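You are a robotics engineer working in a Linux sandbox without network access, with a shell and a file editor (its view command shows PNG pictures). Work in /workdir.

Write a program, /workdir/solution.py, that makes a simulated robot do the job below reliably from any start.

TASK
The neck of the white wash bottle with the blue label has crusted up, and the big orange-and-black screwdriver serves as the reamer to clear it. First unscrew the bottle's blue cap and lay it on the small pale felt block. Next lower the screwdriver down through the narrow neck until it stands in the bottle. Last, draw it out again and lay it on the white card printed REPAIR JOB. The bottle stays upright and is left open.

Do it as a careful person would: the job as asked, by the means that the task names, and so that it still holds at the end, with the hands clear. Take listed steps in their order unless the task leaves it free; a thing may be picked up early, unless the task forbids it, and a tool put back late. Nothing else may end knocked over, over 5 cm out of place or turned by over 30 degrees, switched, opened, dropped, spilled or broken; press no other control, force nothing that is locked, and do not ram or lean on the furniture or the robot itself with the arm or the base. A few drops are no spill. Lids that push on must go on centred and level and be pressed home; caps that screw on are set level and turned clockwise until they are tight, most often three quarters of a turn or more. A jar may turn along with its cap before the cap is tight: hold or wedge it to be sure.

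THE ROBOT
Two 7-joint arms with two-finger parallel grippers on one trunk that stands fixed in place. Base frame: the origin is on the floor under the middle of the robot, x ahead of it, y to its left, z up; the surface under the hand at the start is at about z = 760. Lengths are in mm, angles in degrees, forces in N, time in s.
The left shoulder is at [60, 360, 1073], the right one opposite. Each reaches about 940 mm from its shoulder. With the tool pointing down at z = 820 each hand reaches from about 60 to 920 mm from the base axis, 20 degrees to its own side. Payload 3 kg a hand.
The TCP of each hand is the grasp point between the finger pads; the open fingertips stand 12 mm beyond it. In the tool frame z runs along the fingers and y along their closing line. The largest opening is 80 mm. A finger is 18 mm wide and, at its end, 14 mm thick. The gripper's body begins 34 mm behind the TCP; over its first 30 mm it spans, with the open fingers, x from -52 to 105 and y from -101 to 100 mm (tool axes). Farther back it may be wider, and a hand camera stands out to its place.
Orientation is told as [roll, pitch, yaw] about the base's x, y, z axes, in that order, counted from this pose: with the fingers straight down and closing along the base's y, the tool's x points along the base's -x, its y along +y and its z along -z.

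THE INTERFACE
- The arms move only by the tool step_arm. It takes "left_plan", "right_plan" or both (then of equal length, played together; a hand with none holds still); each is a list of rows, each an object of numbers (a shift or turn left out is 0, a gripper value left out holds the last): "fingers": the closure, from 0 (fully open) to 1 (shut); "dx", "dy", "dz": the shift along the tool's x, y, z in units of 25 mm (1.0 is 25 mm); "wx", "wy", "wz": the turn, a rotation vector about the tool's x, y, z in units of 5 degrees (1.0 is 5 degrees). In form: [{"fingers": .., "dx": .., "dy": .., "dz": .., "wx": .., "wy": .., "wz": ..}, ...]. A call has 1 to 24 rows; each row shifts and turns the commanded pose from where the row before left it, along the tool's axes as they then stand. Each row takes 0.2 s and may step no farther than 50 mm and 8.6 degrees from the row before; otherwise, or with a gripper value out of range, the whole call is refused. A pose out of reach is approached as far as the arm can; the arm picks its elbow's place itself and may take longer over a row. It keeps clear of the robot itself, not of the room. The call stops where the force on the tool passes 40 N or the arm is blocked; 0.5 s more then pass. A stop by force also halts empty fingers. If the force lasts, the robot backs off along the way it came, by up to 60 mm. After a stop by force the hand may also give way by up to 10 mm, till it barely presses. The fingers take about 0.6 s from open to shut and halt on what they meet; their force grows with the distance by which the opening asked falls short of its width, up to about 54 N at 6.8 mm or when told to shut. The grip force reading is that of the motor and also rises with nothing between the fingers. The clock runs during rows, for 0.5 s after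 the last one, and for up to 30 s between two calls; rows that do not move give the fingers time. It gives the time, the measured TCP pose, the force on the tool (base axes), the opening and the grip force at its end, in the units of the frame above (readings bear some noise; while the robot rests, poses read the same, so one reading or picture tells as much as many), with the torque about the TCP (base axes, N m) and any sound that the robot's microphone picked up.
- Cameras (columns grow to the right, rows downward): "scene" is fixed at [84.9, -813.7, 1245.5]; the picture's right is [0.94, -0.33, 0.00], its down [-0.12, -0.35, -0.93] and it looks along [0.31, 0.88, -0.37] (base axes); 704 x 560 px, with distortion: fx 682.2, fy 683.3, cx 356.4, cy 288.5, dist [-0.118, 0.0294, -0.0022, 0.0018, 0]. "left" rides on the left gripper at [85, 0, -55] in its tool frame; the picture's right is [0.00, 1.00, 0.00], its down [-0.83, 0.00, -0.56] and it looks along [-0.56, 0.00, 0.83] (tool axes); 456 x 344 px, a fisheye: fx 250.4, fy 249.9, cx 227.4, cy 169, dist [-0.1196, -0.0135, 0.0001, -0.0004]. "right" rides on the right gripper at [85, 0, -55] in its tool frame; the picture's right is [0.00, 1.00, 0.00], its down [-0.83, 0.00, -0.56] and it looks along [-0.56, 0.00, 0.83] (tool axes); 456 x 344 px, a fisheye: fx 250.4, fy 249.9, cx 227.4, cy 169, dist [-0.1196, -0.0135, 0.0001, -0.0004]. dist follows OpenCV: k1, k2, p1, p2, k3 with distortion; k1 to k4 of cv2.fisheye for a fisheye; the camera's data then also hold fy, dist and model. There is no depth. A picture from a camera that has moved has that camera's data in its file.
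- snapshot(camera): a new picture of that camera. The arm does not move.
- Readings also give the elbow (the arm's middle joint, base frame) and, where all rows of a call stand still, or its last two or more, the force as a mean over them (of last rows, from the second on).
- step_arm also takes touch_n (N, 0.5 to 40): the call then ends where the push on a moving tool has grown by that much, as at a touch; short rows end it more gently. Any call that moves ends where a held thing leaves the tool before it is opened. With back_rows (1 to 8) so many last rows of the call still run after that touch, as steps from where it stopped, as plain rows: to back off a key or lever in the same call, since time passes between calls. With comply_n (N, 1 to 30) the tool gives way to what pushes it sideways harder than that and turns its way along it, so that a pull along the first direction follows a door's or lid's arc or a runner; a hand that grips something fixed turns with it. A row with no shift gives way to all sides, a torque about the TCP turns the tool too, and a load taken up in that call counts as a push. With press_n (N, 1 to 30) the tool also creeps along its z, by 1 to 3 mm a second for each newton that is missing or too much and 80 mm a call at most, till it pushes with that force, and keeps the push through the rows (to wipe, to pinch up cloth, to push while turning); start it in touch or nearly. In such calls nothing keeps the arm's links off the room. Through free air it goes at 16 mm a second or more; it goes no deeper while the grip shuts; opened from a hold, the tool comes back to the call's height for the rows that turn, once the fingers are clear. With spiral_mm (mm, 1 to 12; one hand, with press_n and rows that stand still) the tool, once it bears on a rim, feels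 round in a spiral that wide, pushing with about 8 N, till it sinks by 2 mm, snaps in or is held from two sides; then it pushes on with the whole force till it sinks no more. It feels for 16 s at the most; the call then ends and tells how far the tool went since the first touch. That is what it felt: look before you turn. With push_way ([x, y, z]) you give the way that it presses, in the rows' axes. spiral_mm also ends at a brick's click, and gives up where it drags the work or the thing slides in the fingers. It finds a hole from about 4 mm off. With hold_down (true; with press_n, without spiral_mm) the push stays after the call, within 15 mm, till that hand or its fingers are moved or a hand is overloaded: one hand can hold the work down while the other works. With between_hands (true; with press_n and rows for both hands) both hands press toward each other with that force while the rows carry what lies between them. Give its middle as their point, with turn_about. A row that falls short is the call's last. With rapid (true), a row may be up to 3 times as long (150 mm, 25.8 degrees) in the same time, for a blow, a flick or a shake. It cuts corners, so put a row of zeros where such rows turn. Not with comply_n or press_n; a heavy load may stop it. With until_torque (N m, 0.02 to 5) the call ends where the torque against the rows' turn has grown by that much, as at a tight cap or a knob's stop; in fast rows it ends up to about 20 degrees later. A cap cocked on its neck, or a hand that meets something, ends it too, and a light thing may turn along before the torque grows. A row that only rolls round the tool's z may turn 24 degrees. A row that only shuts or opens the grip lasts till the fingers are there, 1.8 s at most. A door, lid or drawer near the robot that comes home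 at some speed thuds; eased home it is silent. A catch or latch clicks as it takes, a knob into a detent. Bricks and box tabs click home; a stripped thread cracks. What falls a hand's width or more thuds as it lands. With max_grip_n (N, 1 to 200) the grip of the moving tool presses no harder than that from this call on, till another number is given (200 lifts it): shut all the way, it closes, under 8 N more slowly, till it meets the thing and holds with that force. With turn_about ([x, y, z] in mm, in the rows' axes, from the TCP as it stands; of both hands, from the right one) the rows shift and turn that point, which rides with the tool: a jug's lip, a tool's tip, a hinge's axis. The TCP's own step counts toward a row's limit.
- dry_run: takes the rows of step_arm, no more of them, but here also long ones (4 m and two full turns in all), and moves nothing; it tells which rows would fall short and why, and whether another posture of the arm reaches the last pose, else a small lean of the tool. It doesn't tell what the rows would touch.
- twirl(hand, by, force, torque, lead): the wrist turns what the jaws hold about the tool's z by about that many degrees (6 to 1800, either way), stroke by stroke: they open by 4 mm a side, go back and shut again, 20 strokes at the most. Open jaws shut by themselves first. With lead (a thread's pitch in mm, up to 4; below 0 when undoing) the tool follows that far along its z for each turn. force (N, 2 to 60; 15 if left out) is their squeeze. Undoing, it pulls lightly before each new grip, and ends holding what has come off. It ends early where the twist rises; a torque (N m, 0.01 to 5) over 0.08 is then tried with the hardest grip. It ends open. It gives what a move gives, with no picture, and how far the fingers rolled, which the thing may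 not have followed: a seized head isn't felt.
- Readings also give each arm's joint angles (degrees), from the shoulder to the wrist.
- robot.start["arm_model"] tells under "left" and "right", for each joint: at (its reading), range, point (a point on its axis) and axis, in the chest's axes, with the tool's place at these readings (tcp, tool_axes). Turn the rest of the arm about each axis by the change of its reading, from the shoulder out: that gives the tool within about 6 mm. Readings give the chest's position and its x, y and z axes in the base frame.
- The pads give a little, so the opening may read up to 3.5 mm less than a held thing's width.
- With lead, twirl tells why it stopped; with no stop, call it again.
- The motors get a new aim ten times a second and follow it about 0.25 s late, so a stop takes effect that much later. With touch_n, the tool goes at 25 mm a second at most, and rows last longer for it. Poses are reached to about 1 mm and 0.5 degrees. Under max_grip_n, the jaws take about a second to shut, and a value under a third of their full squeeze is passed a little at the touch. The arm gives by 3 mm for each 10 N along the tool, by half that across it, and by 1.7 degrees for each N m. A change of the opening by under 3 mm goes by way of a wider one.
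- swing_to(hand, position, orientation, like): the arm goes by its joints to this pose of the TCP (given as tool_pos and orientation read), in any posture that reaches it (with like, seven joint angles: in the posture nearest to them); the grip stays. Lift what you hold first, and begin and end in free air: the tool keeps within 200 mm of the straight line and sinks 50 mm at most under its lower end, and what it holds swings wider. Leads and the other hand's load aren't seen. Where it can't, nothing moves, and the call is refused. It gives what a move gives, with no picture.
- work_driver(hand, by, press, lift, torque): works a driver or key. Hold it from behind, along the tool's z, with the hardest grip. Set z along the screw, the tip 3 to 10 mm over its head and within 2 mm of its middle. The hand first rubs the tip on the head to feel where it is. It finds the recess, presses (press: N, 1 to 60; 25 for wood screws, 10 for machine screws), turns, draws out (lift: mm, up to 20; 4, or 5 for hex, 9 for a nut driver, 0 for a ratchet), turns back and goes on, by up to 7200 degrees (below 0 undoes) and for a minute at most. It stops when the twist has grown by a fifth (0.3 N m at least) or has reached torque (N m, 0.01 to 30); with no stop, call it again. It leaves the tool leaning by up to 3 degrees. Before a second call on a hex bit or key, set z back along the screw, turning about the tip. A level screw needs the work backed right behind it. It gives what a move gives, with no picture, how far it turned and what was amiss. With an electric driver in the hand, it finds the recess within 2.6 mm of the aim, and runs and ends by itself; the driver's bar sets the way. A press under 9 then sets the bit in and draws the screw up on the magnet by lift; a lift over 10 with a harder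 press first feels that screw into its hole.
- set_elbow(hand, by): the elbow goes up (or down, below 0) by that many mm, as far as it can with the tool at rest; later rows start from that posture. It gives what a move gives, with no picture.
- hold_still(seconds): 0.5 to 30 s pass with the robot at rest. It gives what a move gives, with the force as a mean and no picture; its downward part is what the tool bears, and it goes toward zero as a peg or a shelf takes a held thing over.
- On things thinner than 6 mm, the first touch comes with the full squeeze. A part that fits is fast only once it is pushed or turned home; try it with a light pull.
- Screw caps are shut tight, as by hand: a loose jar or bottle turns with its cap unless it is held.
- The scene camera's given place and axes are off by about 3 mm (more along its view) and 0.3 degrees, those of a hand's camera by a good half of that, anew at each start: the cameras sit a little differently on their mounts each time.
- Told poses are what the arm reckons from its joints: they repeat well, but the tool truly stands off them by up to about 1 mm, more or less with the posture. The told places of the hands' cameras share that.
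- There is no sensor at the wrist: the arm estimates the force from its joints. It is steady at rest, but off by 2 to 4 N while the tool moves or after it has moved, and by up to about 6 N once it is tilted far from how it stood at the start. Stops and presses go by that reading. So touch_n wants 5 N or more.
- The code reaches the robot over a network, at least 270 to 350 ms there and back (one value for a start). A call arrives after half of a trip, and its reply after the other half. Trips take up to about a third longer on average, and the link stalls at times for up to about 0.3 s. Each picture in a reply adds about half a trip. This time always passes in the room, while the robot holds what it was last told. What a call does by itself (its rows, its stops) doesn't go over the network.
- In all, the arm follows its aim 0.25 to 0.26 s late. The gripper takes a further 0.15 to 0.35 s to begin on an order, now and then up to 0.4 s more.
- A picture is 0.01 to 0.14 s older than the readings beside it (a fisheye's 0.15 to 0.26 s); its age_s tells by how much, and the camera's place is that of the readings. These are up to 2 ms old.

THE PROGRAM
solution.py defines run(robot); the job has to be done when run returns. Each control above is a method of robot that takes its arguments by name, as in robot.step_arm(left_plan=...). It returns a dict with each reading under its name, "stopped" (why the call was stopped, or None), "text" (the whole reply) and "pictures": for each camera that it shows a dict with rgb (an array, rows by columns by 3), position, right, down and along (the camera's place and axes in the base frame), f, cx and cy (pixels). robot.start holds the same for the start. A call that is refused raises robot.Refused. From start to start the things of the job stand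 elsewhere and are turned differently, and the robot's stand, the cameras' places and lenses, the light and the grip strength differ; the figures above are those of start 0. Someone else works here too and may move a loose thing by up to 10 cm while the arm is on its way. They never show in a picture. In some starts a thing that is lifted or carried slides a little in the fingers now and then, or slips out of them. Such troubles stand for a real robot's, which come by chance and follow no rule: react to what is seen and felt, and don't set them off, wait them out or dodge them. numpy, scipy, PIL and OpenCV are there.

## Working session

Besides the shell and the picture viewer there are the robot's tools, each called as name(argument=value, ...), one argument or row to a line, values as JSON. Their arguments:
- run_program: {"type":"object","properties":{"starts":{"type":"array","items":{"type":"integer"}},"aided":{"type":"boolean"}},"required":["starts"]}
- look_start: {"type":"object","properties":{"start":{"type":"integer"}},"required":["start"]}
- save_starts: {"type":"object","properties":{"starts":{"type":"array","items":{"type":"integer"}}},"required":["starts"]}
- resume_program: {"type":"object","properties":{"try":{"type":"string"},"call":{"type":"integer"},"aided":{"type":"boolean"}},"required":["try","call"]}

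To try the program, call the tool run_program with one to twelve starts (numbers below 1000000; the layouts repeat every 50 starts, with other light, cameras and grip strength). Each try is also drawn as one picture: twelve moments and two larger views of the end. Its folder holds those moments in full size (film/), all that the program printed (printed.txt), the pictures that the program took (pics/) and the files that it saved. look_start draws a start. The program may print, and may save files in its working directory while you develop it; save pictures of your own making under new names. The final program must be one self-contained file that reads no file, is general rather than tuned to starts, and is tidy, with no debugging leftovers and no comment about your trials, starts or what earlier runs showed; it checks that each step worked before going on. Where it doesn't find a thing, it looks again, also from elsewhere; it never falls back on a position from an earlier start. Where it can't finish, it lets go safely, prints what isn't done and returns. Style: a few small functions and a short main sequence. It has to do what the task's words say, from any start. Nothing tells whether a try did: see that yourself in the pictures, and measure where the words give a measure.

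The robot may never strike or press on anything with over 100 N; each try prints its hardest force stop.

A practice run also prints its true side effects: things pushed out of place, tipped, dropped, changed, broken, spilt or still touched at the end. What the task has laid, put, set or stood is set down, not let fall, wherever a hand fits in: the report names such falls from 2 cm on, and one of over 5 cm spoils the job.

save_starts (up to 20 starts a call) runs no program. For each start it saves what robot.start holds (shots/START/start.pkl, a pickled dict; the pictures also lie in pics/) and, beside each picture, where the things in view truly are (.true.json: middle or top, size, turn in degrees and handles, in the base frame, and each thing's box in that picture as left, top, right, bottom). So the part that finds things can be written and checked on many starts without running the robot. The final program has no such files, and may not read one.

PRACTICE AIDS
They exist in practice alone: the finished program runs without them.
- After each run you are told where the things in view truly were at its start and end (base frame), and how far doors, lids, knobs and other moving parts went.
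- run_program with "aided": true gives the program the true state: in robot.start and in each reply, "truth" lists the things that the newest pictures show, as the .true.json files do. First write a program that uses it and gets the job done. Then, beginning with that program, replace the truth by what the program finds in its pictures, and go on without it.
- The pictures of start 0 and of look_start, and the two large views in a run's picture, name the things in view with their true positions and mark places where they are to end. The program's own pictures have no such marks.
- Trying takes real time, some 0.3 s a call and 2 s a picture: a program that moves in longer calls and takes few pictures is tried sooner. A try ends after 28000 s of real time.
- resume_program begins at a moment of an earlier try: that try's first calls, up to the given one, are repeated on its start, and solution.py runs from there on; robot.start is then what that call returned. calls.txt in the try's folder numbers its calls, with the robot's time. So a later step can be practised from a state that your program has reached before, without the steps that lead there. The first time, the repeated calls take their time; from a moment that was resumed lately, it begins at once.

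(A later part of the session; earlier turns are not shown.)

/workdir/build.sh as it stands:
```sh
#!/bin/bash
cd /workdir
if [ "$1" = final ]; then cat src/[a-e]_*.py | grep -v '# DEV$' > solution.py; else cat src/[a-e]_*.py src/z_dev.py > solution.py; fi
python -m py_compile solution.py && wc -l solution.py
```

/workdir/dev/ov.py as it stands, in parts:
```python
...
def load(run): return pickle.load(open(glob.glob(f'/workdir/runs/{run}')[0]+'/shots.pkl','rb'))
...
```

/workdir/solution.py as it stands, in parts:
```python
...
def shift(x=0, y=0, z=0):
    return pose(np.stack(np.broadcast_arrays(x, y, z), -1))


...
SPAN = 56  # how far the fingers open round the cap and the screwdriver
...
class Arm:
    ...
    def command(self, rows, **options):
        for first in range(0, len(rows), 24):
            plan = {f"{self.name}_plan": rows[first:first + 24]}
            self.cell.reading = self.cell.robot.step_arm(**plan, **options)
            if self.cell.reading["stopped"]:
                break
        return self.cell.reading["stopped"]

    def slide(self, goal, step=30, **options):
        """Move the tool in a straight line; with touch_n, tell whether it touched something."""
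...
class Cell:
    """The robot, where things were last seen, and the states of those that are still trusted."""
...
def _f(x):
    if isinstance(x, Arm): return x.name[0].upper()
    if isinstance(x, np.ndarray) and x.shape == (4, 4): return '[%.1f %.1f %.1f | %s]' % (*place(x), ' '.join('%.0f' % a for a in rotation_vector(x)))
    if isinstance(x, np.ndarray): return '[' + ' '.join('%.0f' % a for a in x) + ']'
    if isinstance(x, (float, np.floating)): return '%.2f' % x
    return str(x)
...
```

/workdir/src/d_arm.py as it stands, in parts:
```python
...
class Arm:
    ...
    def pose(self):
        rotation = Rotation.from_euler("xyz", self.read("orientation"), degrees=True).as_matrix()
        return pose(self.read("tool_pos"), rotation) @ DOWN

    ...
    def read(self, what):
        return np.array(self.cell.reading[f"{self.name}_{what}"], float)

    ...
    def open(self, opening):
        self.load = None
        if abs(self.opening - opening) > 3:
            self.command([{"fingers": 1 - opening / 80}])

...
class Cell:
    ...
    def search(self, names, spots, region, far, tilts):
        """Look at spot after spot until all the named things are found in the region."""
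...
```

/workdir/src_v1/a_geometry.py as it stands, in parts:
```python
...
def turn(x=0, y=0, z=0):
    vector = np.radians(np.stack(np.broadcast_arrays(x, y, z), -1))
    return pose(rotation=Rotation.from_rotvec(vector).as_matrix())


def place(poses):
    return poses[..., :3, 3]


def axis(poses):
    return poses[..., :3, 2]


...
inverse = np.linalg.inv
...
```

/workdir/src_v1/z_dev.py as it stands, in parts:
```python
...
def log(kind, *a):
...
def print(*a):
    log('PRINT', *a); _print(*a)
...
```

```bash
cd /workdir; for s in 42 126; do echo == $s; grep -n -E "enter|grip|PRINT|gauge|lower|WRONG|done|true" runs/031_start$s/log.txt | sed -n '/done open_bottle/,$p' | cut -c1-230; done
```

```text
== 42
85: 14.7 done open_bottle 112.20
86: 18.6 enter R cost 12.70 [435.9 189.6 776.1 | 127 124 -4] gap 13.38 links 47.51 [26 54 36 93 -41 51 -189]
98: 19.4 grip right 4.80
100: 19.4 PRINT While trying to stand the screwdriver in the bottle: the driver slipped out of the right hand.
101: 20.0 enter L cost 7.09 [442.5 138.1 1009.6 | -0 -162 -0] gap 133.77 links 73.04 [-0 -5 27 131 11 70 21]
109: 23.1 enter L cost 4.49 [454.0 172.2 777.1 | 112 137 -4] gap 11.83 links 72.94 [17 20 8 149 4 9 -59]
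121: 24.0 grip left 28.20
123: 24.0 PRINT While trying to stand the screwdriver in the bottle: the driver slipped out of the left hand.
124: 24.5 enter L cost 7.28 [452.1 212.0 1009.6 | -0 -162 -0] gap 130.55 links 73.01 [7 -8 11 135 7 71 14]
130: 28.0 enter L cost 5.14 [427.9 178.6 776.6 | 119 131 -4] gap 13.20 links 72.90 [13 18 11 153 0 6 -61]
142: 28.8 grip left 29.80
144: 29.3 enter R cost 7.71 [401.0 3.7 1129.5 | -25 -140 -9] gap 52.21 links 73.12 [12 2 23 109 30 93 50]
149: 30.1 enter L cost 1.92 [318.1 34.9 947.0 | 90 52 -91] gap 13.38 links 72.95 [8 14 13 147 80 91 -160]
155: 30.2 enter R cost 6.16 [420.3 -89.8 1037.3 | -42 -90 -37] gap 70.15 links 73.10 [-4 11 16 128 61 101 37]
162: 30.5 gauge L [316.8 34.5 1037.6 | -155 -88 -2] 0.51 hold [31.7 -0.9 0.1 | 1 93 -1] was [30.0 0.0 1.5 | 0 91 0]
163: 30.5    true {'centre': [320.0, 37.0, 1039.0], 'size': [204.0, 34.0, 31.0], 'yaw': 56.0, 'tilt': 85, 'foot_top_z': [935.0, 1142.0], 'handles': [[317.0, 32.0, 1095.0]]}
169: 30.7 gauge L [317.6 34.0 1038.6 | -155 -92 1] 0.52 hold [32.0 -1.3 0.2 | 0 93 -2] was [31.7 -0.9 0.1 | 1 93 -1]
170: 30.7    true {'centre': [321.0, 36.0, 1040.0], 'size': [204.0, 34.0, 31.0], 'yaw': 34.0, 'tilt': 87, 'foot_top_z': [937.0, 1143.0], 'handles': [[318.0, 34.0, 1096.0]]}
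174: 30.7 lower left True -1.89
179: 31.1 done stand_driver 231.80
180: 33.1 enter R cost 3.97 [317.0 34.1 966.9 | -38 -86 -33] gap 12.05 links 73.00 [10 19 22 134 73 89 32]
193: 34.7 grip right 28.80
195: 35.2 enter L cost 12.06 [202.1 -98.0 1018.0 | 0 168 0] gap 44.49 links 67.45 [27 -14 48 139 -2 47 76]
202: 37.7 enter R cost 4.23 [325.9 -113.8 777.6 | 42 -174 0] gap 16.50 links 72.80 [40 14 2 160 -2 7 17]
215: 39.3 lower right True 1.98
222: 39.9 done lay_driver 291.70
223: 40.4 enter L cost 7.22 [325.2 31.3 1146.6 | -0 -162 -0] gap 213.67 links 72.79 [1 -22 38 123 23 90 32]
235: 43.3 done look_over 299.80
237: 43.3 done stand_down 305.90
238: 43.3 PRINT Done.
== 126
99: 13.5 done open_bottle 131.00
100: 16.4 enter L cost 12.86 [475.3 56.7 782.5 | -121 -111 -35] gap 4.46 links 53.03 [22 32 20 122 -50 50 -14]
115: 17.2 grip left 26.50
117: 18.0 enter L cost 1.73 [493.3 -80.4 999.9 | 116 67 -68] gap 33.15 links 73.04 [5 22 29 113 60 63 -125]
119: 18.1 PRINT While trying to stand the screwdriver in the bottle: the driver slipped out of the left hand.
120: 18.6 enter L cost 7.27 [501.9 137.9 1009.6 | -0 -162 -0] gap 125.23 links 73.22 [9 4 16 120 7 72 22]
125: 28.6 enter L cost 14.84 [522.9 183.9 775.6 | 121 125 -9] gap 12.08 links 72.97 [12 26 8 138 17 14 -85]
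136: 29.2 grip left 5.20
138: 29.9 enter L cost 2.45 [433.4 233.0 775.7 | 111 133 -8] gap 13.74 links 73.02 [5 18 17 155 32 4 -91]
143: 30.0 lower left True -1.95
148: 32.7 enter L cost 2.95 [455.5 96.7 777.5 | -108 -128 -15] gap 11.55 links 72.94 [21 27 14 131 -29 38 -20]
159: 33.6 grip left 29.00
161: 34.3 enter L cost 1.89 [491.2 -83.1 967.7 | 96 73 -68] gap 26.68 links 73.04 [10 22 23 121 85 58 -138]
165: 34.4 enter R cost 7.17 [396.3 -128.9 1118.0 | -33 150 8] gap 48.29 links 72.36 [14 -43 22 157 18 38 -3]
172: 34.7 gauge L [490.8 -86.7 1038.9 | 140 108 -11] 0.52 hold [46.4 1.0 19.6 | 2 64 -2] was [47.3 0.0 18.3 | 0 71 0]
173: 34.7    true {'centre': [487.0, -85.0, 1039.0], 'size': [204.0, 34.0, 31.0], 'yaw': -140.0, 'tilt': 88, 'foot_top_z': [936.0, 1143.0], 'handles': [[491.0, -82.0, 1095.0]]}
179: 34.8 gauge L [492.2 -87.3 1038.5 | 141 111 -1] 0.49 hold [46.7 1.5 20.3 | 1 63 -3] was [46.4 1.0 19.6 | 2 64 -2]
180: 34.8    true {'centre': [488.0, -86.0, 1039.0], 'size': [204.0, 34.0, 31.0], 'yaw': 86.0, 'tilt': 89, 'foot_top_z': [936.0, 1142.0], 'handles': [[488.0, -89.0, 1095.0]]}
183: 34.9 lower left True 96.14
184: 34.9 PRINT While trying to stand the screwdriver in the bottle: the driver did not come to rest where it should.
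187: 35.4 enter R cost 9.54 [408.4 -117.5 1129.5 | -162 -29 -56] gap 30.13 links 72.45 [28 -41 8 161 -11 23 -155]
195: 36.6 enter L cost 1.10 [487.3 -86.4 967.7 | 103 76 -61] gap 32.24 links 73.08 [11 19 25 121 80 50 -135]
201: 36.9 enter R cost 7.27 [550.8 -170.0 1118.0 | -145 76 35] gap 42.14 links 73.23 [0 0 12 112 25 80 -119]
209: 37.2 gauge L [491.3 -83.0 1041.5 | -143 -107 -7] 0.43 hold [45.2 1.4 18.1 | 1 67 1] was [46.7 1.5 20.3 | 2 63 -2]
210: 37.2    true {'centre': [487.0, -82.0, 1040.0], 'size': [204.0, 34.0, 31.0], 'yaw': 81.0, 'tilt': 89, 'foot_top_z': [936.0, 1143.0], 'handles': [[486.0, -86.0, 1096.0]]}
216: 37.3 gauge L [492.8 -84.0 1042.1 | -138 -109 -0] 0.43 hold [42.6 1.9 17.2 | 2 70 -4] was [45.2 1.4 18.1 | 0 67 -1]
217: 37.3    true {'centre': [488.0, -83.0, 1038.0], 'size': [204.0, 34.0, 31.0], 'yaw': 166.0, 'tilt': 87, 'foot_top_z': [935.0, 1140.0], 'handles': [[491.0, -84.0, 1094.0]]}
221: 37.4 lower left True 5.23
226: 37.7 done stand_driver 283.30
227: 39.5 enter R cost 4.23 [494.0 -88.4 967.0 | 105 -62 80] gap 12.00 links 72.96 [39 22 15 119 -66 95 -33]
243: 41.0 grip right 33.00
245: 41.6 enter L cost 11.52 [309.0 81.8 979.5 | 149 -54 51] gap 28.81 links 59.20 [36 -22 34 163 111 -8 99]
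252: 45.8 enter R cost 2.14 [387.3 52.9 777.6 | 135 106 -14] gap 15.38 links 72.77 [27 34 25 121 -29 42 -183]
265: 47.5 lower right True 4.58
272: 48.0 done lay_driver 348.40
273: 48.5 enter R cost 7.20 [481.6 -80.4 1146.6 | 178 -0 28] gap 213.67 links 73.01 [4 -20 29 131 0 52 -147]
285: 51.0 done look_over 353.50
289: 51.1 done stand_down 362.80
290: 51.1 PRINT Done.
```

```bash
cd /workdir; sed -n 84,143p runs/031_start42/log.txt | grep -v swing | cut -c1-170; echo; sed -n 100,124p runs/031_start126/log.txt | cut -c1-190; grep -n -i -E "slip|left the|leaves" runs/031_start*/calls.txt | head; python - <<'EOF'
import pickle
for s in (42,126):
    K=pickle.load(open(f'/workdir/runs/031_start{s}/shots.pkl','rb'))
    for i,k in enumerate(K):
        t=k['truth'].get('driver')
        if t and k['now']['t']<200: print(s,i,k['cam'],k['now']['t'],t['centre'],t['yaw'],t.get('tilt'))
EOF
```

```text
 14.7    err [-0.5, -0.1, 0.0]
 14.7 done open_bottle 112.20
 18.6 enter R cost 12.70 [435.9 189.6 776.1 | 127 124 -4] gap 13.38 links 47.51 [26 54 36 93 -41 51 -189]
 18.6 slide R [305 353 970] miss 1.03 0.20 [39 58 56 65 -46 78 -182] F [2 1 -0] 
 18.6 look 12 R t 120.60
 18.9 recognise driver 1.68 lying [433.2 136.8 773.0 | -72 -71 -68] 1
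 18.9    err [-0.8, -0.2, 0.0]
 19.0 slide R [434 192 856] miss 2.20 0.51 [22 46 41 95 -37 57 -192] F [1 0 -0] 
 19.0 look 13 R t 123.80
 19.3 recognise driver 1.94 lying [434.2 138.1 773.0 | -72 -71 -69] 1
 19.3    err [0.2, 1.1, 0.0]
 19.4 slide R [435 193 856] miss 0.79 0.33 [23 47 41 94 -37 58 -191] F [1 1 -1] 
 19.4 slide R [435 193 776] miss 0.34 0.13 [26 54 36 92 -42 51 -189] F [2 1 -1] 
 19.4 grip right 4.80
 19.4 slide R [435 193 966] miss 0.63 0.16 [19 38 47 92 -31 67 -195] F [1 1 -1] 
 19.4 PRINT While trying to stand the screwdriver in the bottle: the driver slipped out of the right hand.
 20.0 enter L cost 7.09 [442.5 138.1 1009.6 | -0 -162 -0] gap 133.77 links 73.04 [-0 -5 27 131 11 70 21]
 20.1 look 14 L t 146.50
 21.3 recognise driver 1.19 lying [446.2 211.3 773.0 | -63 -77 -60] 1
 21.3    err [-1.8, -3.7, 0.0]
 23.1 enter L cost 4.49 [454.0 172.2 777.1 | 112 137 -4] gap 11.83 links 72.94 [17 20 8 149 4 9 -59]
 23.2 look 15 L t 155.90
 23.5 recognise driver 1.92 lying [443.4 212.7 773.0 | -62 -77 -59] 1
 23.5    err [-4.6, -2.3, 0.0]
 23.6 slide L [452 174 857] miss 0.23 0.20 [13 5 12 152 6 21 -59] F [1 0 2] 
 23.6 look 16 L t 158.30
 23.9 recognise driver 1.73 lying [443.8 212.0 773.0 | -63 -77 -59] 1
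 23.9    err [-4.2, -3.0, 0.0]
 24.0 slide L [452 173 857] miss 1.00 0.27 [13 5 12 152 6 21 -59] F [1 1 1] 
 24.0 slide L [452 173 777] miss 1.00 0.19 [17 20 8 149 5 9 -59] F [-1 1 2] 
 24.0 grip left 28.20
 24.0 slide L [452 173 967] miss 52.69 0.16 [15 -4 10 151 8 31 -60] F [-0 1 1] stopped in row 7 (left hand): the held thing left the tool; the commanded pose is now the m
 24.0 PRINT While trying to stand the screwdriver in the bottle: the driver slipped out of the left hand.
 24.5 enter L cost 7.28 [452.1 212.0 1009.6 | -0 -162 -0] gap 130.55 links 73.01 [7 -8 11 135 7 71 14]
 24.6 look 17 L t 174.60
 25.9 recognise driver 1.16 lying [425.0 208.3 773.0 | -67 -74 -64] 1
 25.9    err [-0.0, -3.7, 0.0]
 28.0 enter L cost 5.14 [427.9 178.6 776.6 | 119 131 -4] gap 13.20 links 72.90 [13 18 11 153 0 6 -61]
 28.1 look 18 L t 182.60
 28.4 recognise driver 1.99 lying [424.0 210.7 773.0 | -67 -74 -64] 1
 28.4    err [-1.0, -1.3, 0.0]
 28.5 slide L [427 181 857] miss 1.12 0.25 [12 2 14 156 8 20 -66] F [-0 -0 0] 
 28.5 look 19 L t 185.20
 28.7 recognise driver 1.85 lying [423.3 210.9 773.0 | -67 -74 -64] 1
 28.7    err [-1.7, -1.1, 0.0]
 28.8 slide L [426 181 857] miss 0.77 0.29 [12 2 14 156 8 20 -66] F [-1 -1 1] 
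 28.8 slide L [426 181 777] miss 0.87 0.43 [15 18 10 154 2 6 -63] F [0 1 2] 
 28.8 grip left 29.80
 28.8 slide L [426 181 967] miss 0.99 0.35 [11 -16 15 154 12 41 -68] F [0 0 -1] 

 16.4 enter L cost 12.86 [475.3 56.7 782.5 | -121 -111 -35] gap 4.46 links 53.03 [22 32 20 122 -50 50 -14]
 16.4 slide R [342 156 970] miss 1.18 0.20 [0 30 67 115 -34 57 -188] F [1 2 -1] 
 16.4 swing R [521 -53 1012] [-7 12 46 115 -23 66 -124] off 1.93 
 16.5 swing R [566 -284 1141] [-10 -7 22 115 -11 75 -62] off 0.27 
 16.5 swing R [476 -472 1278] [-15 -25 -0 115 0 85 0] off 0.30 
 16.5 swing L [475 57 973] [15 9 30 124 -32 65 -32] off 2.96 
 16.5 look 13 L t 146.90
 16.8 recognise driver 1.92 lying [494.0 137.7 773.0 | -77 -68 -73] 1
 16.8    err [1.0, 0.7, 0.0]
 16.9 slide L [478 57 863] miss 0.60 0.42 [19 21 23 125 -42 55 -22] F [1 0 1] 
 16.9 look 14 L t 149.20
 17.1 recognise driver 1.71 lying [493.6 137.9 773.0 | -77 -68 -73] 1
 17.1    err [0.6, 0.9, 0.0]
 17.2 slide L [477 57 863] miss 0.92 0.42 [19 21 24 125 -42 54 -23] F [1 -0 0] 
 17.2 slide L [477 57 783] miss 0.37 0.30 [22 32 19 122 -50 50 -16] F [2 -2 -0] 
 17.2 grip left 26.50
 17.2 slide L [477 57 973] miss 0.91 0.37 [18 8 26 124 -32 64 -33] F [1 0 0] 
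 18.0 enter L cost 1.73 [493.3 -80.4 999.9 | 116 67 -68] gap 33.15 links 73.04 [5 22 29 113 60 63 -125]
 18.1 swing L [476 57 1092] [18 8 26 124 -32 64 -33] off 13.06 stopped (left hand): the held thing left the tool; the commanded pose is now the measured one
 18.1 PRINT While trying to stand the screwdriver in the bottle: the driver slipped out of the left hand.
 18.6 enter L cost 7.27 [501.9 137.9 1009.6 | -0 -162 -0] gap 125.23 links 73.22 [9 4 16 120 7 72 22]
 18.6 swing L [502 138 1010] [9 4 16 120 6 72 22] off 0.18 
 18.6 look 15 L t 165.30
 19.7 recognise driver 1.08 lying [527.4 95.0 773.0 | -71 -72 -67] 1
 19.7    err [2.4, -1.0, 0.0]
42 0 left 4.8 [434.0, 137.0, 775.0] 89.0 0
42 1 left 8.4 [434.0, 137.0, 775.0] 89.0 0
42 2 left 14.7 [434.0, 137.0, 775.0] 89.0 0
42 3 left 28.3 [434.0, 137.0, 775.0] 89.0 0
42 4 right 35.8 [434.0, 137.0, 775.0] 89.0 0
42 5 right 35.8 [434.0, 137.0, 775.0] 89.0 0
42 6 right 38.3 [434.0, 137.0, 775.0] 89.0 0
42 7 right 40.1 [434.0, 137.0, 775.0] 89.0 0
42 8 right 45.3 [434.0, 137.0, 775.0] 89.0 0
42 9 right 91.0 [434.0, 137.0, 775.0] 89.0 0
42 10 right 100.5 [434.0, 137.0, 775.0] 89.0 0
42 11 right 112.2 [434.0, 137.0, 775.0] 89.0 0
42 12 right 120.6 [434.0, 137.0, 775.0] 89.0 0
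42 13 right 123.8 [434.0, 137.0, 775.0] 89.0 0
42 14 left 146.5 [448.0, 215.0, 774.0] 99.0 101
42 15 left 155.9 [448.0, 215.0, 774.0] 99.0 101
42 16 left 158.3 [448.0, 215.0, 774.0] 99.0 101
42 17 left 174.6 [425.0, 212.0, 778.0] 95.0 22
42 18 left 182.6 [425.0, 212.0, 778.0] 95.0 22
42 19 left 185.2 [425.0, 212.0, 778.0] 95.0 22
42 20 right 199.1 [424.0, 211.0, 968.0] 95.0 22
126 0 left 4.4 [493.0, 137.0, 775.0] 84.0 0
126 1 left 7.7 [493.0, 137.0, 775.0] 84.0 0
126 2 left 13.2 [493.0, 137.0, 775.0] 84.0 0
126 3 left 18.1 [493.0, 137.0, 775.0] 84.0 0
126 4 left 27.8 [493.0, 137.0, 775.0] 84.0 0
126 5 right 39.0 [493.0, 137.0, 775.0] 84.0 0
126 6 right 40.6 [493.0, 137.0, 775.0] 84.0 0
126 7 right 42.3 [493.0, 137.0, 775.0] 84.0 0
126 8 right 44.0 [493.0, 137.0, 775.0] 84.0 0
126 9 right 48.9 [493.0, 137.0, 775.0] 84.0 0
126 10 right 94.0 [493.0, 137.0, 775.0] 84.0 0
126 11 right 120.2 [493.0, 137.0, 775.0] 84.0 0
126 12 right 131.0 [493.0, 137.0, 775.0] 84.0 0
126 13 left 146.9 [493.0, 137.0, 775.0] 84.0 0
126 14 left 149.2 [493.0, 137.0, 775.0] 84.0 0
126 15 left 165.3 [525.0, 96.0, 773.0] 95.0 79
126 16 left 181.4 [525.0, 96.0, 773.0] 95.0 79
126 17 left 183.7 [525.0, 96.0, 773.0] 95.0 79
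```

View /workdir/runs/031_start126/film.png

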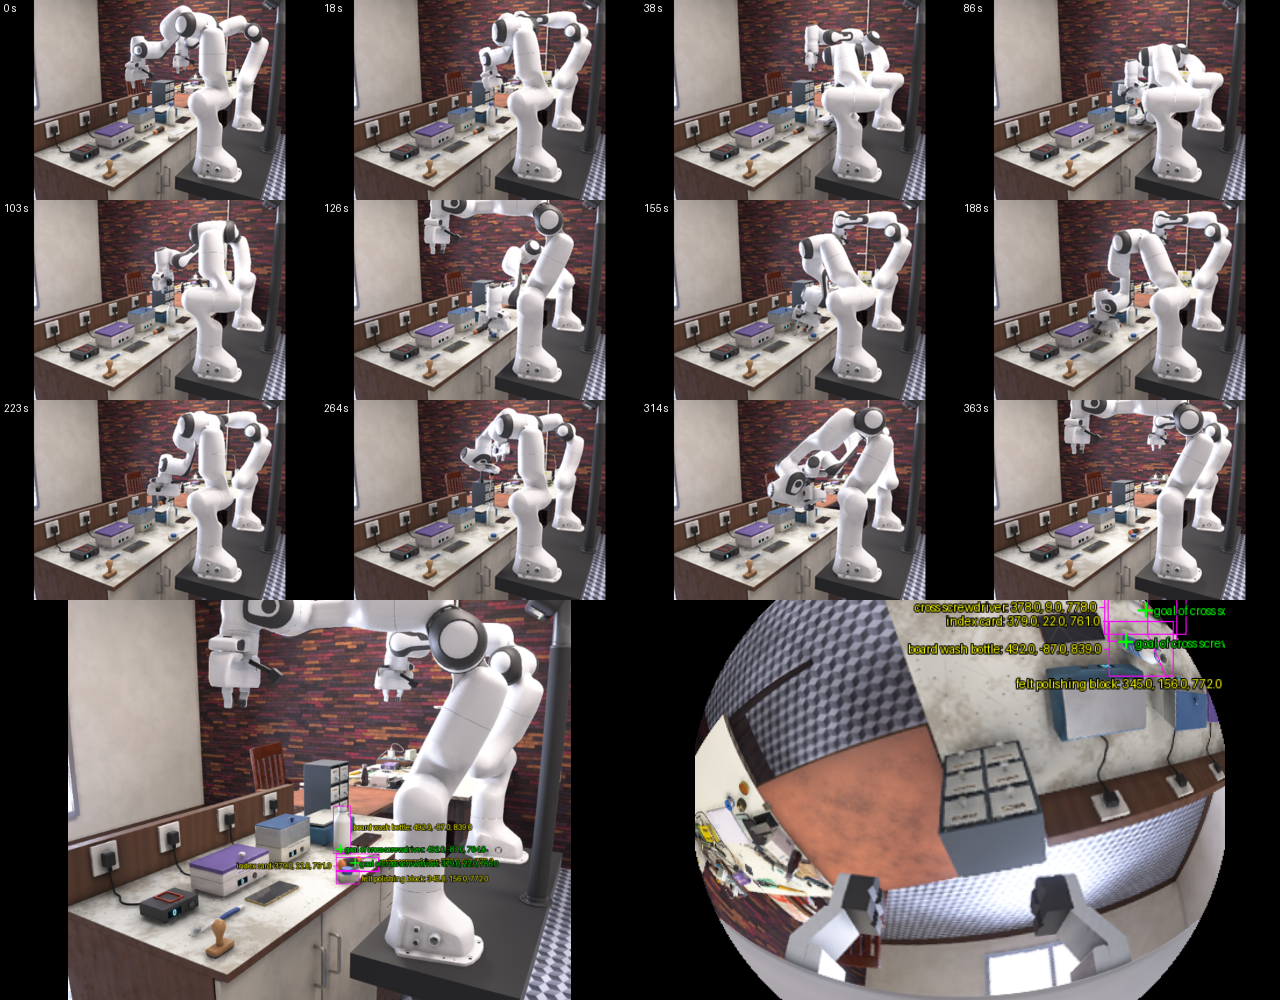

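```bash
cd /workdir; cat > dev/grips.py <<'EOF'
from plt import *
import glob,re,os
rows=[]
for d_ in sorted(glob.glob('/workdir/runs/0*')):
    if not os.path.exists(d_+'/log.txt') or not os.path.exists(d_+'/shots.pkl') or int(d_.split('/')[-1][:3])<16: continue
    L=open(d_+'/log.txt').read().split('\n'); ent=drv=None
    for i,l in enumerate(L):
        m=re.search(r'enter [LR] cost \S+ \[(\S+) (\S+) (\S+) \| (\S+) (\S+) (\S+)\]',l)
        if m: v=list(map(float,m.groups())); ent=pose(v[:3])@turn(*v[3:])
        m=re.search(r'recognise driver \S+ (lying|standing) \[(\S+) (\S+) (\S+) \| (\S+) (\S+) (\S+)\]',l)
        if m: v=list(map(float,m.groups()[1:])); drv=pose(v[:3])@turn(*v[3:]); st=m.group(1); di=i
        m=re.search(r'grip (left|right) (\S+)',l)
        if m and drv is not None and i-di<7 and st=='lying':
            m2=re.search(r'slide [LR] \[(\S+) (\S+) (\S+)\]',L[i-1]); p=np.array(list(map(float,m2.groups())))
            t=(p-place(drv))@axis(drv); tool=pose(p,ent[:3,:3]); h=inverse(tool)@drv
            nxt=next((x for x in L[i+1:] if re.search(r'PRINT|lower|grip ',x)),'')
            rows.append((d_.split('/')[-1],t,np.degrees(np.arccos(axis(h)[2])),p[2]-(place(drv)+t*axis(drv))[2],np.degrees(np.arcsin(ent[2,1])),float(m.group(2)),'slipped' in nxt))
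print(len(rows))
for lo,hi in ((-100,-75),(-75,-55),(-55,-35),(-35,0),(0,100)):
    r=[x for x in rows if lo<=x[1]<hi]; print(lo,hi,len(r),sum(x[-1] for x in r))
for x in rows:
    if x[-1] or x[1]<-75 or x[1]>0: print(x[0],*(f'{v:.1f}' for v in x[1:6]),'SLIP' if x[-1] else '')
EOF
cd dev; python grips.py
```

```text
87
-100 -75 11 3
-75 -55 5 0
-55 -35 44 5
-35 0 13 2
0 100 14 2
017_start63 -80.3 91.1 0.8 -0.1 31.2 
017_start63 14.6 90.8 4.7 0.2 4.8 
017_start63 54.7 91.0 4.8 -0.0 4.8 
017_start63 70.0 91.0 4.5 -0.1 4.6 
017_start63 82.1 91.1 5.1 0.1 5.3 
017_start63 81.6 90.3 5.7 -0.3 5.1 
017_start63 -80.5 56.7 0.9 -0.0 19.1 
017_start69 -80.3 90.9 1.0 0.2 33.2 
017_start69 70.4 90.7 4.2 0.2 5.1 
017_start69 82.4 91.6 4.8 -0.2 5.5 
017_start69 -80.4 57.1 0.9 -0.2 31.9 
018_start101 -81.0 50.7 0.8 -0.1 32.9 
018_start104 -20.3 90.6 0.9 -0.1 25.9 SLIP
018_start104 34.7 81.4 4.7 -0.1 0.0 
018_start83 54.9 90.6 5.0 0.0 4.9 
021_start116 54.3 80.6 4.8 0.0 5.0 SLIP
021_start116 -40.1 91.3 1.1 0.5 31.5 SLIP
021_start116 -29.7 81.9 1.6 0.1 29.5 SLIP
023_start119 -50.0 90.6 2.2 -0.2 24.4 SLIP
023_start125 -50.0 81.3 2.6 -0.4 32.5 SLIP
023_start128 -84.4 40.9 3.7 0.0 31.6 
025_start126 -83.2 61.3 6.0 7.0 31.5 
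027_start126 82.5 90.9 8.0 -0.2 5.0 
028_start134 -50.3 81.2 2.3 -0.3 32.4 SLIP
028_start151 -81.2 51.1 1.5 0.5 32.6 SLIP
028_start151 -81.1 50.7 1.8 -0.4 32.0 SLIP
028_start151 54.8 90.4 6.1 -0.1 4.8 
028_start152 -81.2 40.7 1.8 0.2 32.6 
031_start126 -82.8 60.7 5.4 7.0 26.5 SLIP
031_start126 88.6 95.1 8.0 -0.2 5.2 
031_start42 54.7 90.8 5.6 -0.0 4.8 SLIP
031_start42 -40.0 90.5 1.6 -0.1 28.2 SLIP
```

```bash
cd /workdir/dev; cat >> grips.py <<'EOF'
print('---')
for lo,hi in ((-100,-75),(-75,-45),(-45,-35),(-35,0)):
    print(lo,hi,' '.join(f"{x[5]:.1f}{'S' if x[-1] else ''}" for x in sorted((x for x in rows if lo<=x[1]<hi),key=lambda x:x[5])))
EOF
python grips.py | sed -n '/---/,$p'; cd ..; grep -n -B12 -A6 "grip .* 24.40" runs/023_start119/log.txt | cut -c1-200; grep -n -B6 -A5 "grip .* 19.10" runs/017_start63/log.txt | cut -c1-200;  grep -h -E "grip|PRINT" runs/023_start126/log.txt runs/025_start126/log.txt | head -20
```

```text
---
-100 -75 19.1 26.5S 31.2 31.5 31.6 31.9 32.0S 32.6S 32.6 32.9 33.2
-75 -45 0.0 0.0 5.1 24.4S 29.0 31.7 31.7 31.9 31.9 31.9 31.9 32.0 32.1 32.2 32.3 32.3 32.3 32.4S 32.5 32.5 32.5 32.5 32.5S 32.5 32.5 32.6 32.6 32.6 32.6 32.7 32.7 32.7 32.7 32.8 32.8 32.8 32.8 32.9 32.9 32.9 32.9 32.9 33.0 33.0 33.5
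-45 -35 28.2S 30.3 31.5S 31.6
-35 0 25.3 25.3 25.9S 25.9 26.5 26.7 26.8 28.7 29.0 29.5S 29.6 29.8 29.9
98- 18.7 swing R [316 187 1090] [-1 27 77 104 -27 71 -200] off 0.71 
99- 18.7 swing R [290 151 974] [28 16 40 116 -12 60 -162] off 0.84 
100- 18.7 swing R [316 103 968] [58 5 2 128 4 49 -124] off 1.43 
101- 18.7 look 12 R t 148.50
102- 19.0 recognise driver 1.63 lying [368.3 106.9 773.0 | -130 -2 -123] 1
103- 19.0    err [-0.7, 0.9, 0.0]
104- 19.1 slide R [319 105 858] miss 0.79 0.32 [57 18 3 129 4 35 -125] F [1 1 -0] 
105- 19.1 look 13 R t 151.00
106- 19.3 recognise driver 1.60 lying [369.8 107.2 773.0 | -130 -2 -123] 1
107- 19.3    err [0.8, 1.2, 0.0]
108- 19.4 slide R [320 106 858] miss 0.76 0.51 [57 18 3 129 4 34 -125] F [-2 -0 -1] 
109- 19.4 slide R [320 106 778] miss 0.43 0.17 [58 29 3 128 5 26 -126] F [-0 -1 -2] 
110: 19.4 grip right 24.40
111- 19.4 slide R [320 106 968] miss 31.42 0.30 [55 9 5 128 4 45 -124] F [-1 -1 -2] stopped in row 7 (right hand): the held thing left the tool; the commanded pose is now the measured one
112- 19.4 PRINT While trying to stand the screwdriver in the bottle: the driver slipped out of the right hand.
113- 20.0 enter L cost 7.15 [378.0 107.2 1009.6 | -0 -162 -0] gap 80.44 links 73.26 [4 -13 29 139 17 69 24]
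114- 20.0 swing R [535 -157 1114] [21 -8 2 122 2 65 -62] off 1.05 
115- 20.0 swing R [476 -471 1278] [-14 -25 -1 115 0 85 0] off 0.60 
116- 20.1 swing L [378 107 1010] [5 -13 29 138 16 69 24] off 0.65 
277- 66.3 slide L [325 26 858] miss 1.19 0.21 [36 9 24 146 -61 47 -37] F [0 -1 3] 
278- 66.3 look 41 L t 338.50
279- 66.6 recognise driver 2.23 lying [364.1 95.6 773.0 | -93 -54 -88] 1
280- 66.6    err [-3.9, 1.6, 0.0]
281- 67.4 slide L [324 26 858] miss 0.95 0.14 [36 9 24 146 -61 46 -37] F [-1 -0 1] 
282- 67.4 slide L [324 26 778] miss 1.12 0.49 [39 24 21 141 -74 47 -24] F [0 -0 1] 
283: 67.4 grip left 19.10
284- 67.4 PRINT fail the left hand did not get its grip
285- 67.4 slide L [324 26 858] miss 0.81 0.14 [36 9 25 146 -61 47 -37] F [-2 -2 1] 
286- 67.4 slide L [324 23 968] miss 1.07 0.29 [37 -9 26 147 -42 52 -57] F [-0 -2 2] 
287- 67.5 swing L [476 472 1278] [-14 -25 -1 115 0 85 0] off 0.80 
 14.7 grip left 58.00
 14.9 grip right 30.80
 21.8 PRINT While trying to stand the screwdriver in the bottle: the left hand met something on its way to the driver.
 29.4 PRINT While trying to stand the screwdriver in the bottle: there is no way to pick up the driver.
 36.9 PRINT While trying to stand the screwdriver in the bottle: there is no way to pick up the driver.
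 44.6 PRINT While trying to stand the screwdriver in the bottle: there is no way to pick up the driver.
 52.4 PRINT While trying to stand the screwdriver in the bottle: there is no way to pick up the driver.
 59.6 PRINT While trying to stand the screwdriver in the bottle: there is no way to pick up the driver.
 66.6 PRINT While trying to stand the screwdriver in the bottle: there is no way to pick up the driver.
 71.8 PRINT While trying to stand the screwdriver in the bottle: there is no way to pick up the driver.
 77.7 PRINT While trying to stand the screwdriver in the bottle: there is no way to pick up the driver.
 77.7 PRINT Not done: stand the screwdriver in the bottle; draw the screwdriver out and lay it on the card; see that everything is still in its place
 10.5 grip left 57.80
 10.6 grip right 30.50
 18.2 grip left 31.50
 23.2 grip right 30.00
 28.0 PRINT Done.
```

```bash
cd /workdir; sed -n 48,66p runs/031_start126/calls.txt | tr '\n' ';'; echo; grep -n -E " 1(4[89]|5[0-9]|6[0-5])\.[0-9] s" runs/023_start119/calls.txt | tr '\n' ';'; ./build.sh; cat >> solution.py <<'EOF'

def _run(robot):
    cell = Cell(robot)
    arm = min(cell.arms, key=lambda a: place(a.pose)[2])
    def show(what):
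        r = robot.snapshot(camera=arm.name)
        t = [x for x in r.get("truth") or [] if x["name"] == "cross screwdriver"]
        print(what, arm.opening, arm.read("finger_force"), _f(arm.pose), arm.read("wrist_force"), t and {k: v for k, v in t[0].items() if k in ("centre", "yaw", "tilt", "foot_top_z", "handles")})
    show("before")
    for k in range(2):
        arm.command([{"fingers": 1}], max_grip_n=200)
        show("shut")
        cell.reading = robot.hold_still(seconds=1)
        show("later")
        if k == 0:
            arm.open(SPAN)
            show("open")
    arm.slide(shift(z=40) @ arm.pose)
    show("lifted")
EOF
```

```text
48 112.7 s swing_to;49 115.2 s swing_to;50 117.6 s swing_to;51 120.2 s swing_to;52 120.5 s snapshot;53 122.4 s step_arm;54 126.0 s step_arm;55 128.2 s step_arm;56 129.6 s step_arm;57 131.0 s step_arm;58 131.3 s snapshot;59 136.0 s step_arm;60 137.4 s step_arm;61 139.9 s swing_to;62 142.3 s swing_to;63 144.9 s swing_to;64 146.9 s swing_to;65 147.2 s snapshot;66 149.2 s step_arm;
60:60 148.5 s swing_to;61:61 148.8 s snapshot;62:62 151.0 s step_arm;63:63 151.3 s snapshot;64:64 152.8 s step_arm;65:65 157.0 s step_arm;66:66 159.0 s step_arm;67:67 161.2 s step_arm;68:68 162.9 s step_arm;1371 solution.py
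```

```bash
cd /workdir; sed -n 66,74p runs/031_start126/calls.txt | tr '\n' ';'
```

```text
66 149.2 s step_arm;67 149.5 s snapshot;68 150.9 s step_arm;69 155.1 s step_arm;70 157.0 s step_arm;71 159.2 s step_arm;72 160.9 s swing_to;73 162.5 s step_arm;74 165.3 s swing_to;
```

resume_program(
  try="023_start119",
  call=65,
  aided=true,
)

```text
start 119: the program crashed; ended at 158 s after 1 calls; force stops 0; side effects: none; picture: runs/032_start119/film.png
truly, at the start (base frame, mm): board wash bottle middle [412.0, 22.0, 839.0], turned -22.0 degrees; felt polishing block middle [317.0, 187.0, 772.0], turned 28.0 degrees; cross screwdriver middle [369.0, 106.0, 775.0], turned 2.0 degrees; wash bottle top [412.0, 22.0, 764.0], turned -22.0 degrees; index card middle [300.0, -134.0, 761.0], turned -88.0 degrees; blue screen heater middle [580.0, -200.0, 800.0], turned 90.0 degrees; blue screen heater plug middle [823.0, -200.0, 860.0], turned -90.0 degrees; screen heater key middle [504.0, -230.0, 788.0], slid to -0.0 (shut 0.0, open 2.0); ultrasonic bath lid middle [579.0, 70.0, 883.0], turned to -0.0 degrees (shut 0.0, open 105.0); blue bottle cap middle [412.0, 22.0, 913.0], turned -22.0 degrees; curing box lid middle [580.0, 340.0, 836.0], turned to -0.0 degrees (shut 0.0, open 105.0); mics drawer middle [727.0, -443.0, 944.0], slid to 0.0 (shut 0.0, open 95.0); blue screen heater cord middle [749.0, -191.0, 775.0]; white UV curing box plug middle [823.0, 340.0, 860.0], turned -90.0 degrees; white UV curing box middle [580.0, 340.0, 794.0], turned 90.0 degrees; cameras drawer middle [727.0, -443.0, 866.0], slid to 0.0 (shut 0.0, open 95.0)
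truly, at the end (base frame, mm): board wash bottle middle [414.0, 23.0, 839.0], turned -16.0 degrees; felt polishing block middle [317.0, 187.0, 772.0], turned 28.0 degrees; cross screwdriver middle [417.0, 117.0, 775.0], turned 2.0 degrees; wash bottle top [414.0, 23.0, 764.0], turned -16.0 degrees; index card middle [300.0, -134.0, 761.0], turned -88.0 degrees; blue bottle cap middle [316.0, 189.0, 793.0], turned 76.0 degrees; ultrasonic bath key middle [526.0, 40.0, 787.0], slid to -0.0 (shut 0.0, open 2.0); steel ultrasonic bath middle [580.0, 70.0, 820.0], turned 90.0 degrees; clear glass guard middle [425.0, 350.0, 769.0], turned 87.0 degrees; gold phone middle [425.0, 350.0, 764.0], turned 87.0 degrees; ultrasonic bath lid middle [579.0, 70.0, 883.0], turned to -0.0 degrees (shut 0.0, open 105.0); curing box key middle [516.0, 310.0, 785.0], slid to -0.0 (shut 0.0, open 2.0); cracked screen middle [415.0, -230.0, 768.0], turned 94.0 degrees; red broken phone middle [415.0, -230.0, 763.0], turned 94.0 degrees; white UV curing box middle [580.0, 340.0, 794.0], turned 90.0 degrees; curing box lid middle [580.0, 340.0, 836.0], turned to -0.0 degrees (shut 0.0, open 105.0)
truly, parts that move: screen heater key slides from 0 (shut) to 2 (open) mm: -0 at the start, -0 to -0 on the way, -0 at the end; ultrasonic bath lid turns from 0 (shut) to 105 (open) degrees: -0 at the start, -0 to -0 on the way, -0 at the end; curing box lid turns from 0 (shut) to 105 (open) degrees: -0 at the start, -0 to -0 on the way, -0 at the end; mics drawer slides from 0 (shut) to 95 (open) mm: 0 at the start, 0 to 0 on the way, 0 at the end; cameras drawer slides from 0 (shut) to 95 (open) mm: 0 at the start, 0 to 0 on the way, 0 at the end; curing box key slides from 0 (shut) to 2 (open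) mm: -0 at the start, -0 to -0 on the way, -0 at the end; ports drawer slides from 0 (shut) to 95 (open) mm: 0 at the start, 0 to 0 on the way, 0 at the end; ultrasonic bath key slides from 0 (shut) to 2 (open) mm: -0 at the start, -0 to -0 on the way, -0 at the end
Traceback (most recent call last):
  File "solution.py", line 1370, in run
    try: _run(robot)
         ~~~~^^^^^^^
  File "solution.py", line 1380, in _run
    show("before")
    ~~~~^^^^^^^^^^
  File "solution.py", line 1379, in show
    print(what, arm.opening, arm.read("finger_force"), _f(arm.pose), arm.read("wrist_force"), t and {k: v for k, v in t[0].items() if k in ("centre", "yaw", "tilt", "foot_top_z", "handles")})
    ~~~~~^^^^^^^^^^^^^^^^^^^^^^^^^^^^^^^^^^^^^^^^^^^^^^^^^^^^^^^^^^^^^^^^^^^^^^^^^^^^^^^^^^^^^^^^^^^^^^^^^^^^^^^^^^^^^^^^^^^^^^^^^^^^^^^^^^^^^^^^^^^^^^^^^^^^^^^^^^^^^^^^^^^^^^^^^^^^^^^^^^^^^^
  File "solution.py", line 1368, in print
    log('PRINT', *a); _print(*a)
    ~~~^^^^^^^^^^^^^
  File "solution.py", line 1329, in log
    _LOG.append('%5.1f %s %s' % (_time.process_time() - _T0, kind, ' '.join(map(_f, a))))
                                                                   ~~~~~~~~^^^^^^^^^^^^
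  File "solution.py", line 1312, in _f
    if isinstance(x, np.ndarray): return '[' + ' '.join('%.0f' % a for a in x) + ']'
                                                                            ^
TypeError: iteration over a 0-d array
```

```bash
cd /workdir; sed -i 's/arm.read("finger_force")/float(arm.read("finger_force"))/' solution.py
```

```text
(no output)
```

resume_program(
  try="031_start126",
  call=69,
  aided=true,
)

```text
start 126: the program ran to its end; ended at 168 s after 13 calls; force stops 0; side effects: big driver is still touched; picture: runs/033_start126/film.png
truly, at the start (base frame, mm): board wash bottle middle [493.0, -88.0, 839.0], turned 42.0 degrees; felt polishing block middle [345.0, 156.0, 772.0], turned 46.0 degrees; cross screwdriver middle [493.0, 137.0, 775.0], turned 84.0 degrees; wash bottle top [493.0, -88.0, 764.0], turned 42.0 degrees; index card middle [378.0, 23.0, 761.0], turned 77.0 degrees; ultrasonic bath lid middle [629.0, 70.0, 883.0], turned to -0.0 degrees (shut 0.0, open 105.0); blue bottle cap middle [493.0, -88.0, 913.0], turned 42.0 degrees; steel ultrasonic bath middle [630.0, 70.0, 820.0], turned 90.0 degrees; curing box lid middle [630.0, 340.0, 836.0], turned to -0.0 degrees (shut 0.0, open 105.0); ultrasonic bath key middle [576.0, 40.0, 787.0], slid to -0.0 (shut 0.0, open 2.0); curing box key middle [566.0, 310.0, 785.0], slid to -0.0 (shut 0.0, open 2.0); white UV curing box middle [630.0, 340.0, 794.0], turned 90.0 degrees; screen heater key middle [554.0, -230.0, 788.0], slid to -0.0 (shut 0.0, open 2.0); blue screen heater middle [630.0, -200.0, 800.0], turned 90.0 degrees; cracked screen middle [465.0, -230.0, 768.0], turned 94.0 degrees; red broken phone middle [465.0, -230.0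, 763.0], turned 94.0 degrees
truly, at the end (base frame, mm): board wash bottle middle [492.0, -87.0, 839.0], turned 44.0 degrees; felt polishing block middle [345.0, 156.0, 772.0], turned 46.0 degrees; cross screwdriver middle [480.0, 60.0, 815.0], turned 83.0 degrees; wash bottle top [492.0, -87.0, 764.0], turned 44.0 degrees; index card middle [378.0, 23.0, 761.0], turned 77.0 degrees; ultrasonic bath key middle [576.0, 40.0, 787.0], slid to -0.0 (shut 0.0, open 2.0); steel ultrasonic bath middle [630.0, 70.0, 820.0], turned 90.0 degrees; ultrasonic bath lid middle [629.0, 70.0, 883.0], turned to -0.0 degrees (shut 0.0, open 105.0); blue bottle cap middle [343.0, 161.0, 793.0], turned 112.0 degrees; curing box key middle [566.0, 310.0, 785.0], slid to -0.0 (shut 0.0, open 2.0); cracked screen middle [465.0, -230.0, 768.0], turned 94.0 degrees; red broken phone middle [465.0, -230.0, 763.0], turned 94.0 degrees; clear glass guard middle [475.0, 350.0, 769.0], turned 87.0 degrees; gold phone middle [475.0, 350.0, 764.0], turned 87.0 degrees; blue screen heater middle [630.0, -200.0, 800.0], turned 90.0 degrees; steel ultrasonic bath cord middle [789.0, 79.0, 774.0]
truly, parts that move: ultrasonic bath lid turns from 0 (shut) to 105 (open) degrees: -0 at the start, -0 to -0 on the way, -0 at the end; curing box lid turns from 0 (shut) to 105 (open) degrees: -0 at the start, -0 to -0 on the way, -0 at the end; ultrasonic bath key slides from 0 (shut) to 2 (open) mm: -0 at the start, -0 to -0 on the way, -0 at the end; curing box key slides from 0 (shut) to 2 (open) mm: -0 at the start, -0 to -0 on the way, -0 at the end; screen heater key slides from 0 (shut) to 2 (open) mm: -0 at the start, -0 to -0 on the way, -0 at the end; battery charger key slides from 0 (shut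) to 2 (open) mm: -0 at the start, -0 to -0 on the way, -0 at the end; mics drawer slides from 0 (shut) to 95 (open) mm: 0 at the start, 0 to 0 on the way, 0 at the end; top bench drawer slides from 0 (shut) to 360 (open) mm: 0 at the start, 0 to 0 on the way, 0 at the end
before 55.5 0.1 [477.6 56.9 782.7 | -122 -110 -35] [ 1.9 -1.6 -0.1] {'centre': [466.0, 62.0, 775.0], 'yaw': 85.0, 'tilt': 0, 'foot_top_z': [760.0, 791.0], 'handles': [[461.0, 6.0, 775.0]]}
shut 26.0 52.4 [477.5 56.7 783.0 | -122 -110 -35] [ 1.7 -2.  -0.2] {'centre': [479.0, 61.0, 775.0], 'yaw': 83.0, 'tilt': 17, 'foot_top_z': [754.0, 797.0], 'handles': [[473.0, 4.0, 776.0]]}
later 26.0 52.4 [477.5 56.7 783.0 | -122 -110 -35] [ 1.7 -1.9 -0.1] {'centre': [479.0, 61.0, 775.0], 'yaw': 83.0, 'tilt': 17, 'foot_top_z': [754.0, 797.0], 'handles': [[473.0, 4.0, 776.0]]}
open 56.0 0.0 [477.5 56.7 782.9 | -122 -110 -35] [ 1.8 -1.4 -0.1] {'centre': [481.0, 60.0, 775.0], 'yaw': 83.0, 'tilt': 22, 'foot_top_z': [754.0, 796.0], 'handles': [[474.0, 4.0, 775.0]]}
shut 26.2 52.1 [477.5 56.7 783.0 | -122 -110 -35] [ 1.9 -0.8  0.5] {'centre': [480.0, 60.0, 775.0], 'yaw': 83.0, 'tilt': 22, 'foot_top_z': [754.0, 796.0], 'handles': [[473.0, 4.0, 775.0]]}
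later 26.2 51.9 [477.5 56.7 783.0 | -122 -110 -35] [ 1.9 -1.   0.7] {'centre': [480.0, 60.0, 775.0], 'yaw': 83.0, 'tilt': 22, 'foot_top_z': [754.0, 796.0], 'handles': [[473.0, 4.0, 775.0]]}
lifted 26.2 52.3 [477.6 57.2 822.3 | -122 -110 -35] [ 1.7 -1.2 -0.8] {'centre': [480.0, 60.0, 815.0], 'yaw': 83.0, 'tilt': 22, 'foot_top_z': [795.0, 836.0], 'handles': [[473.0, 4.0, 815.0]]}
```

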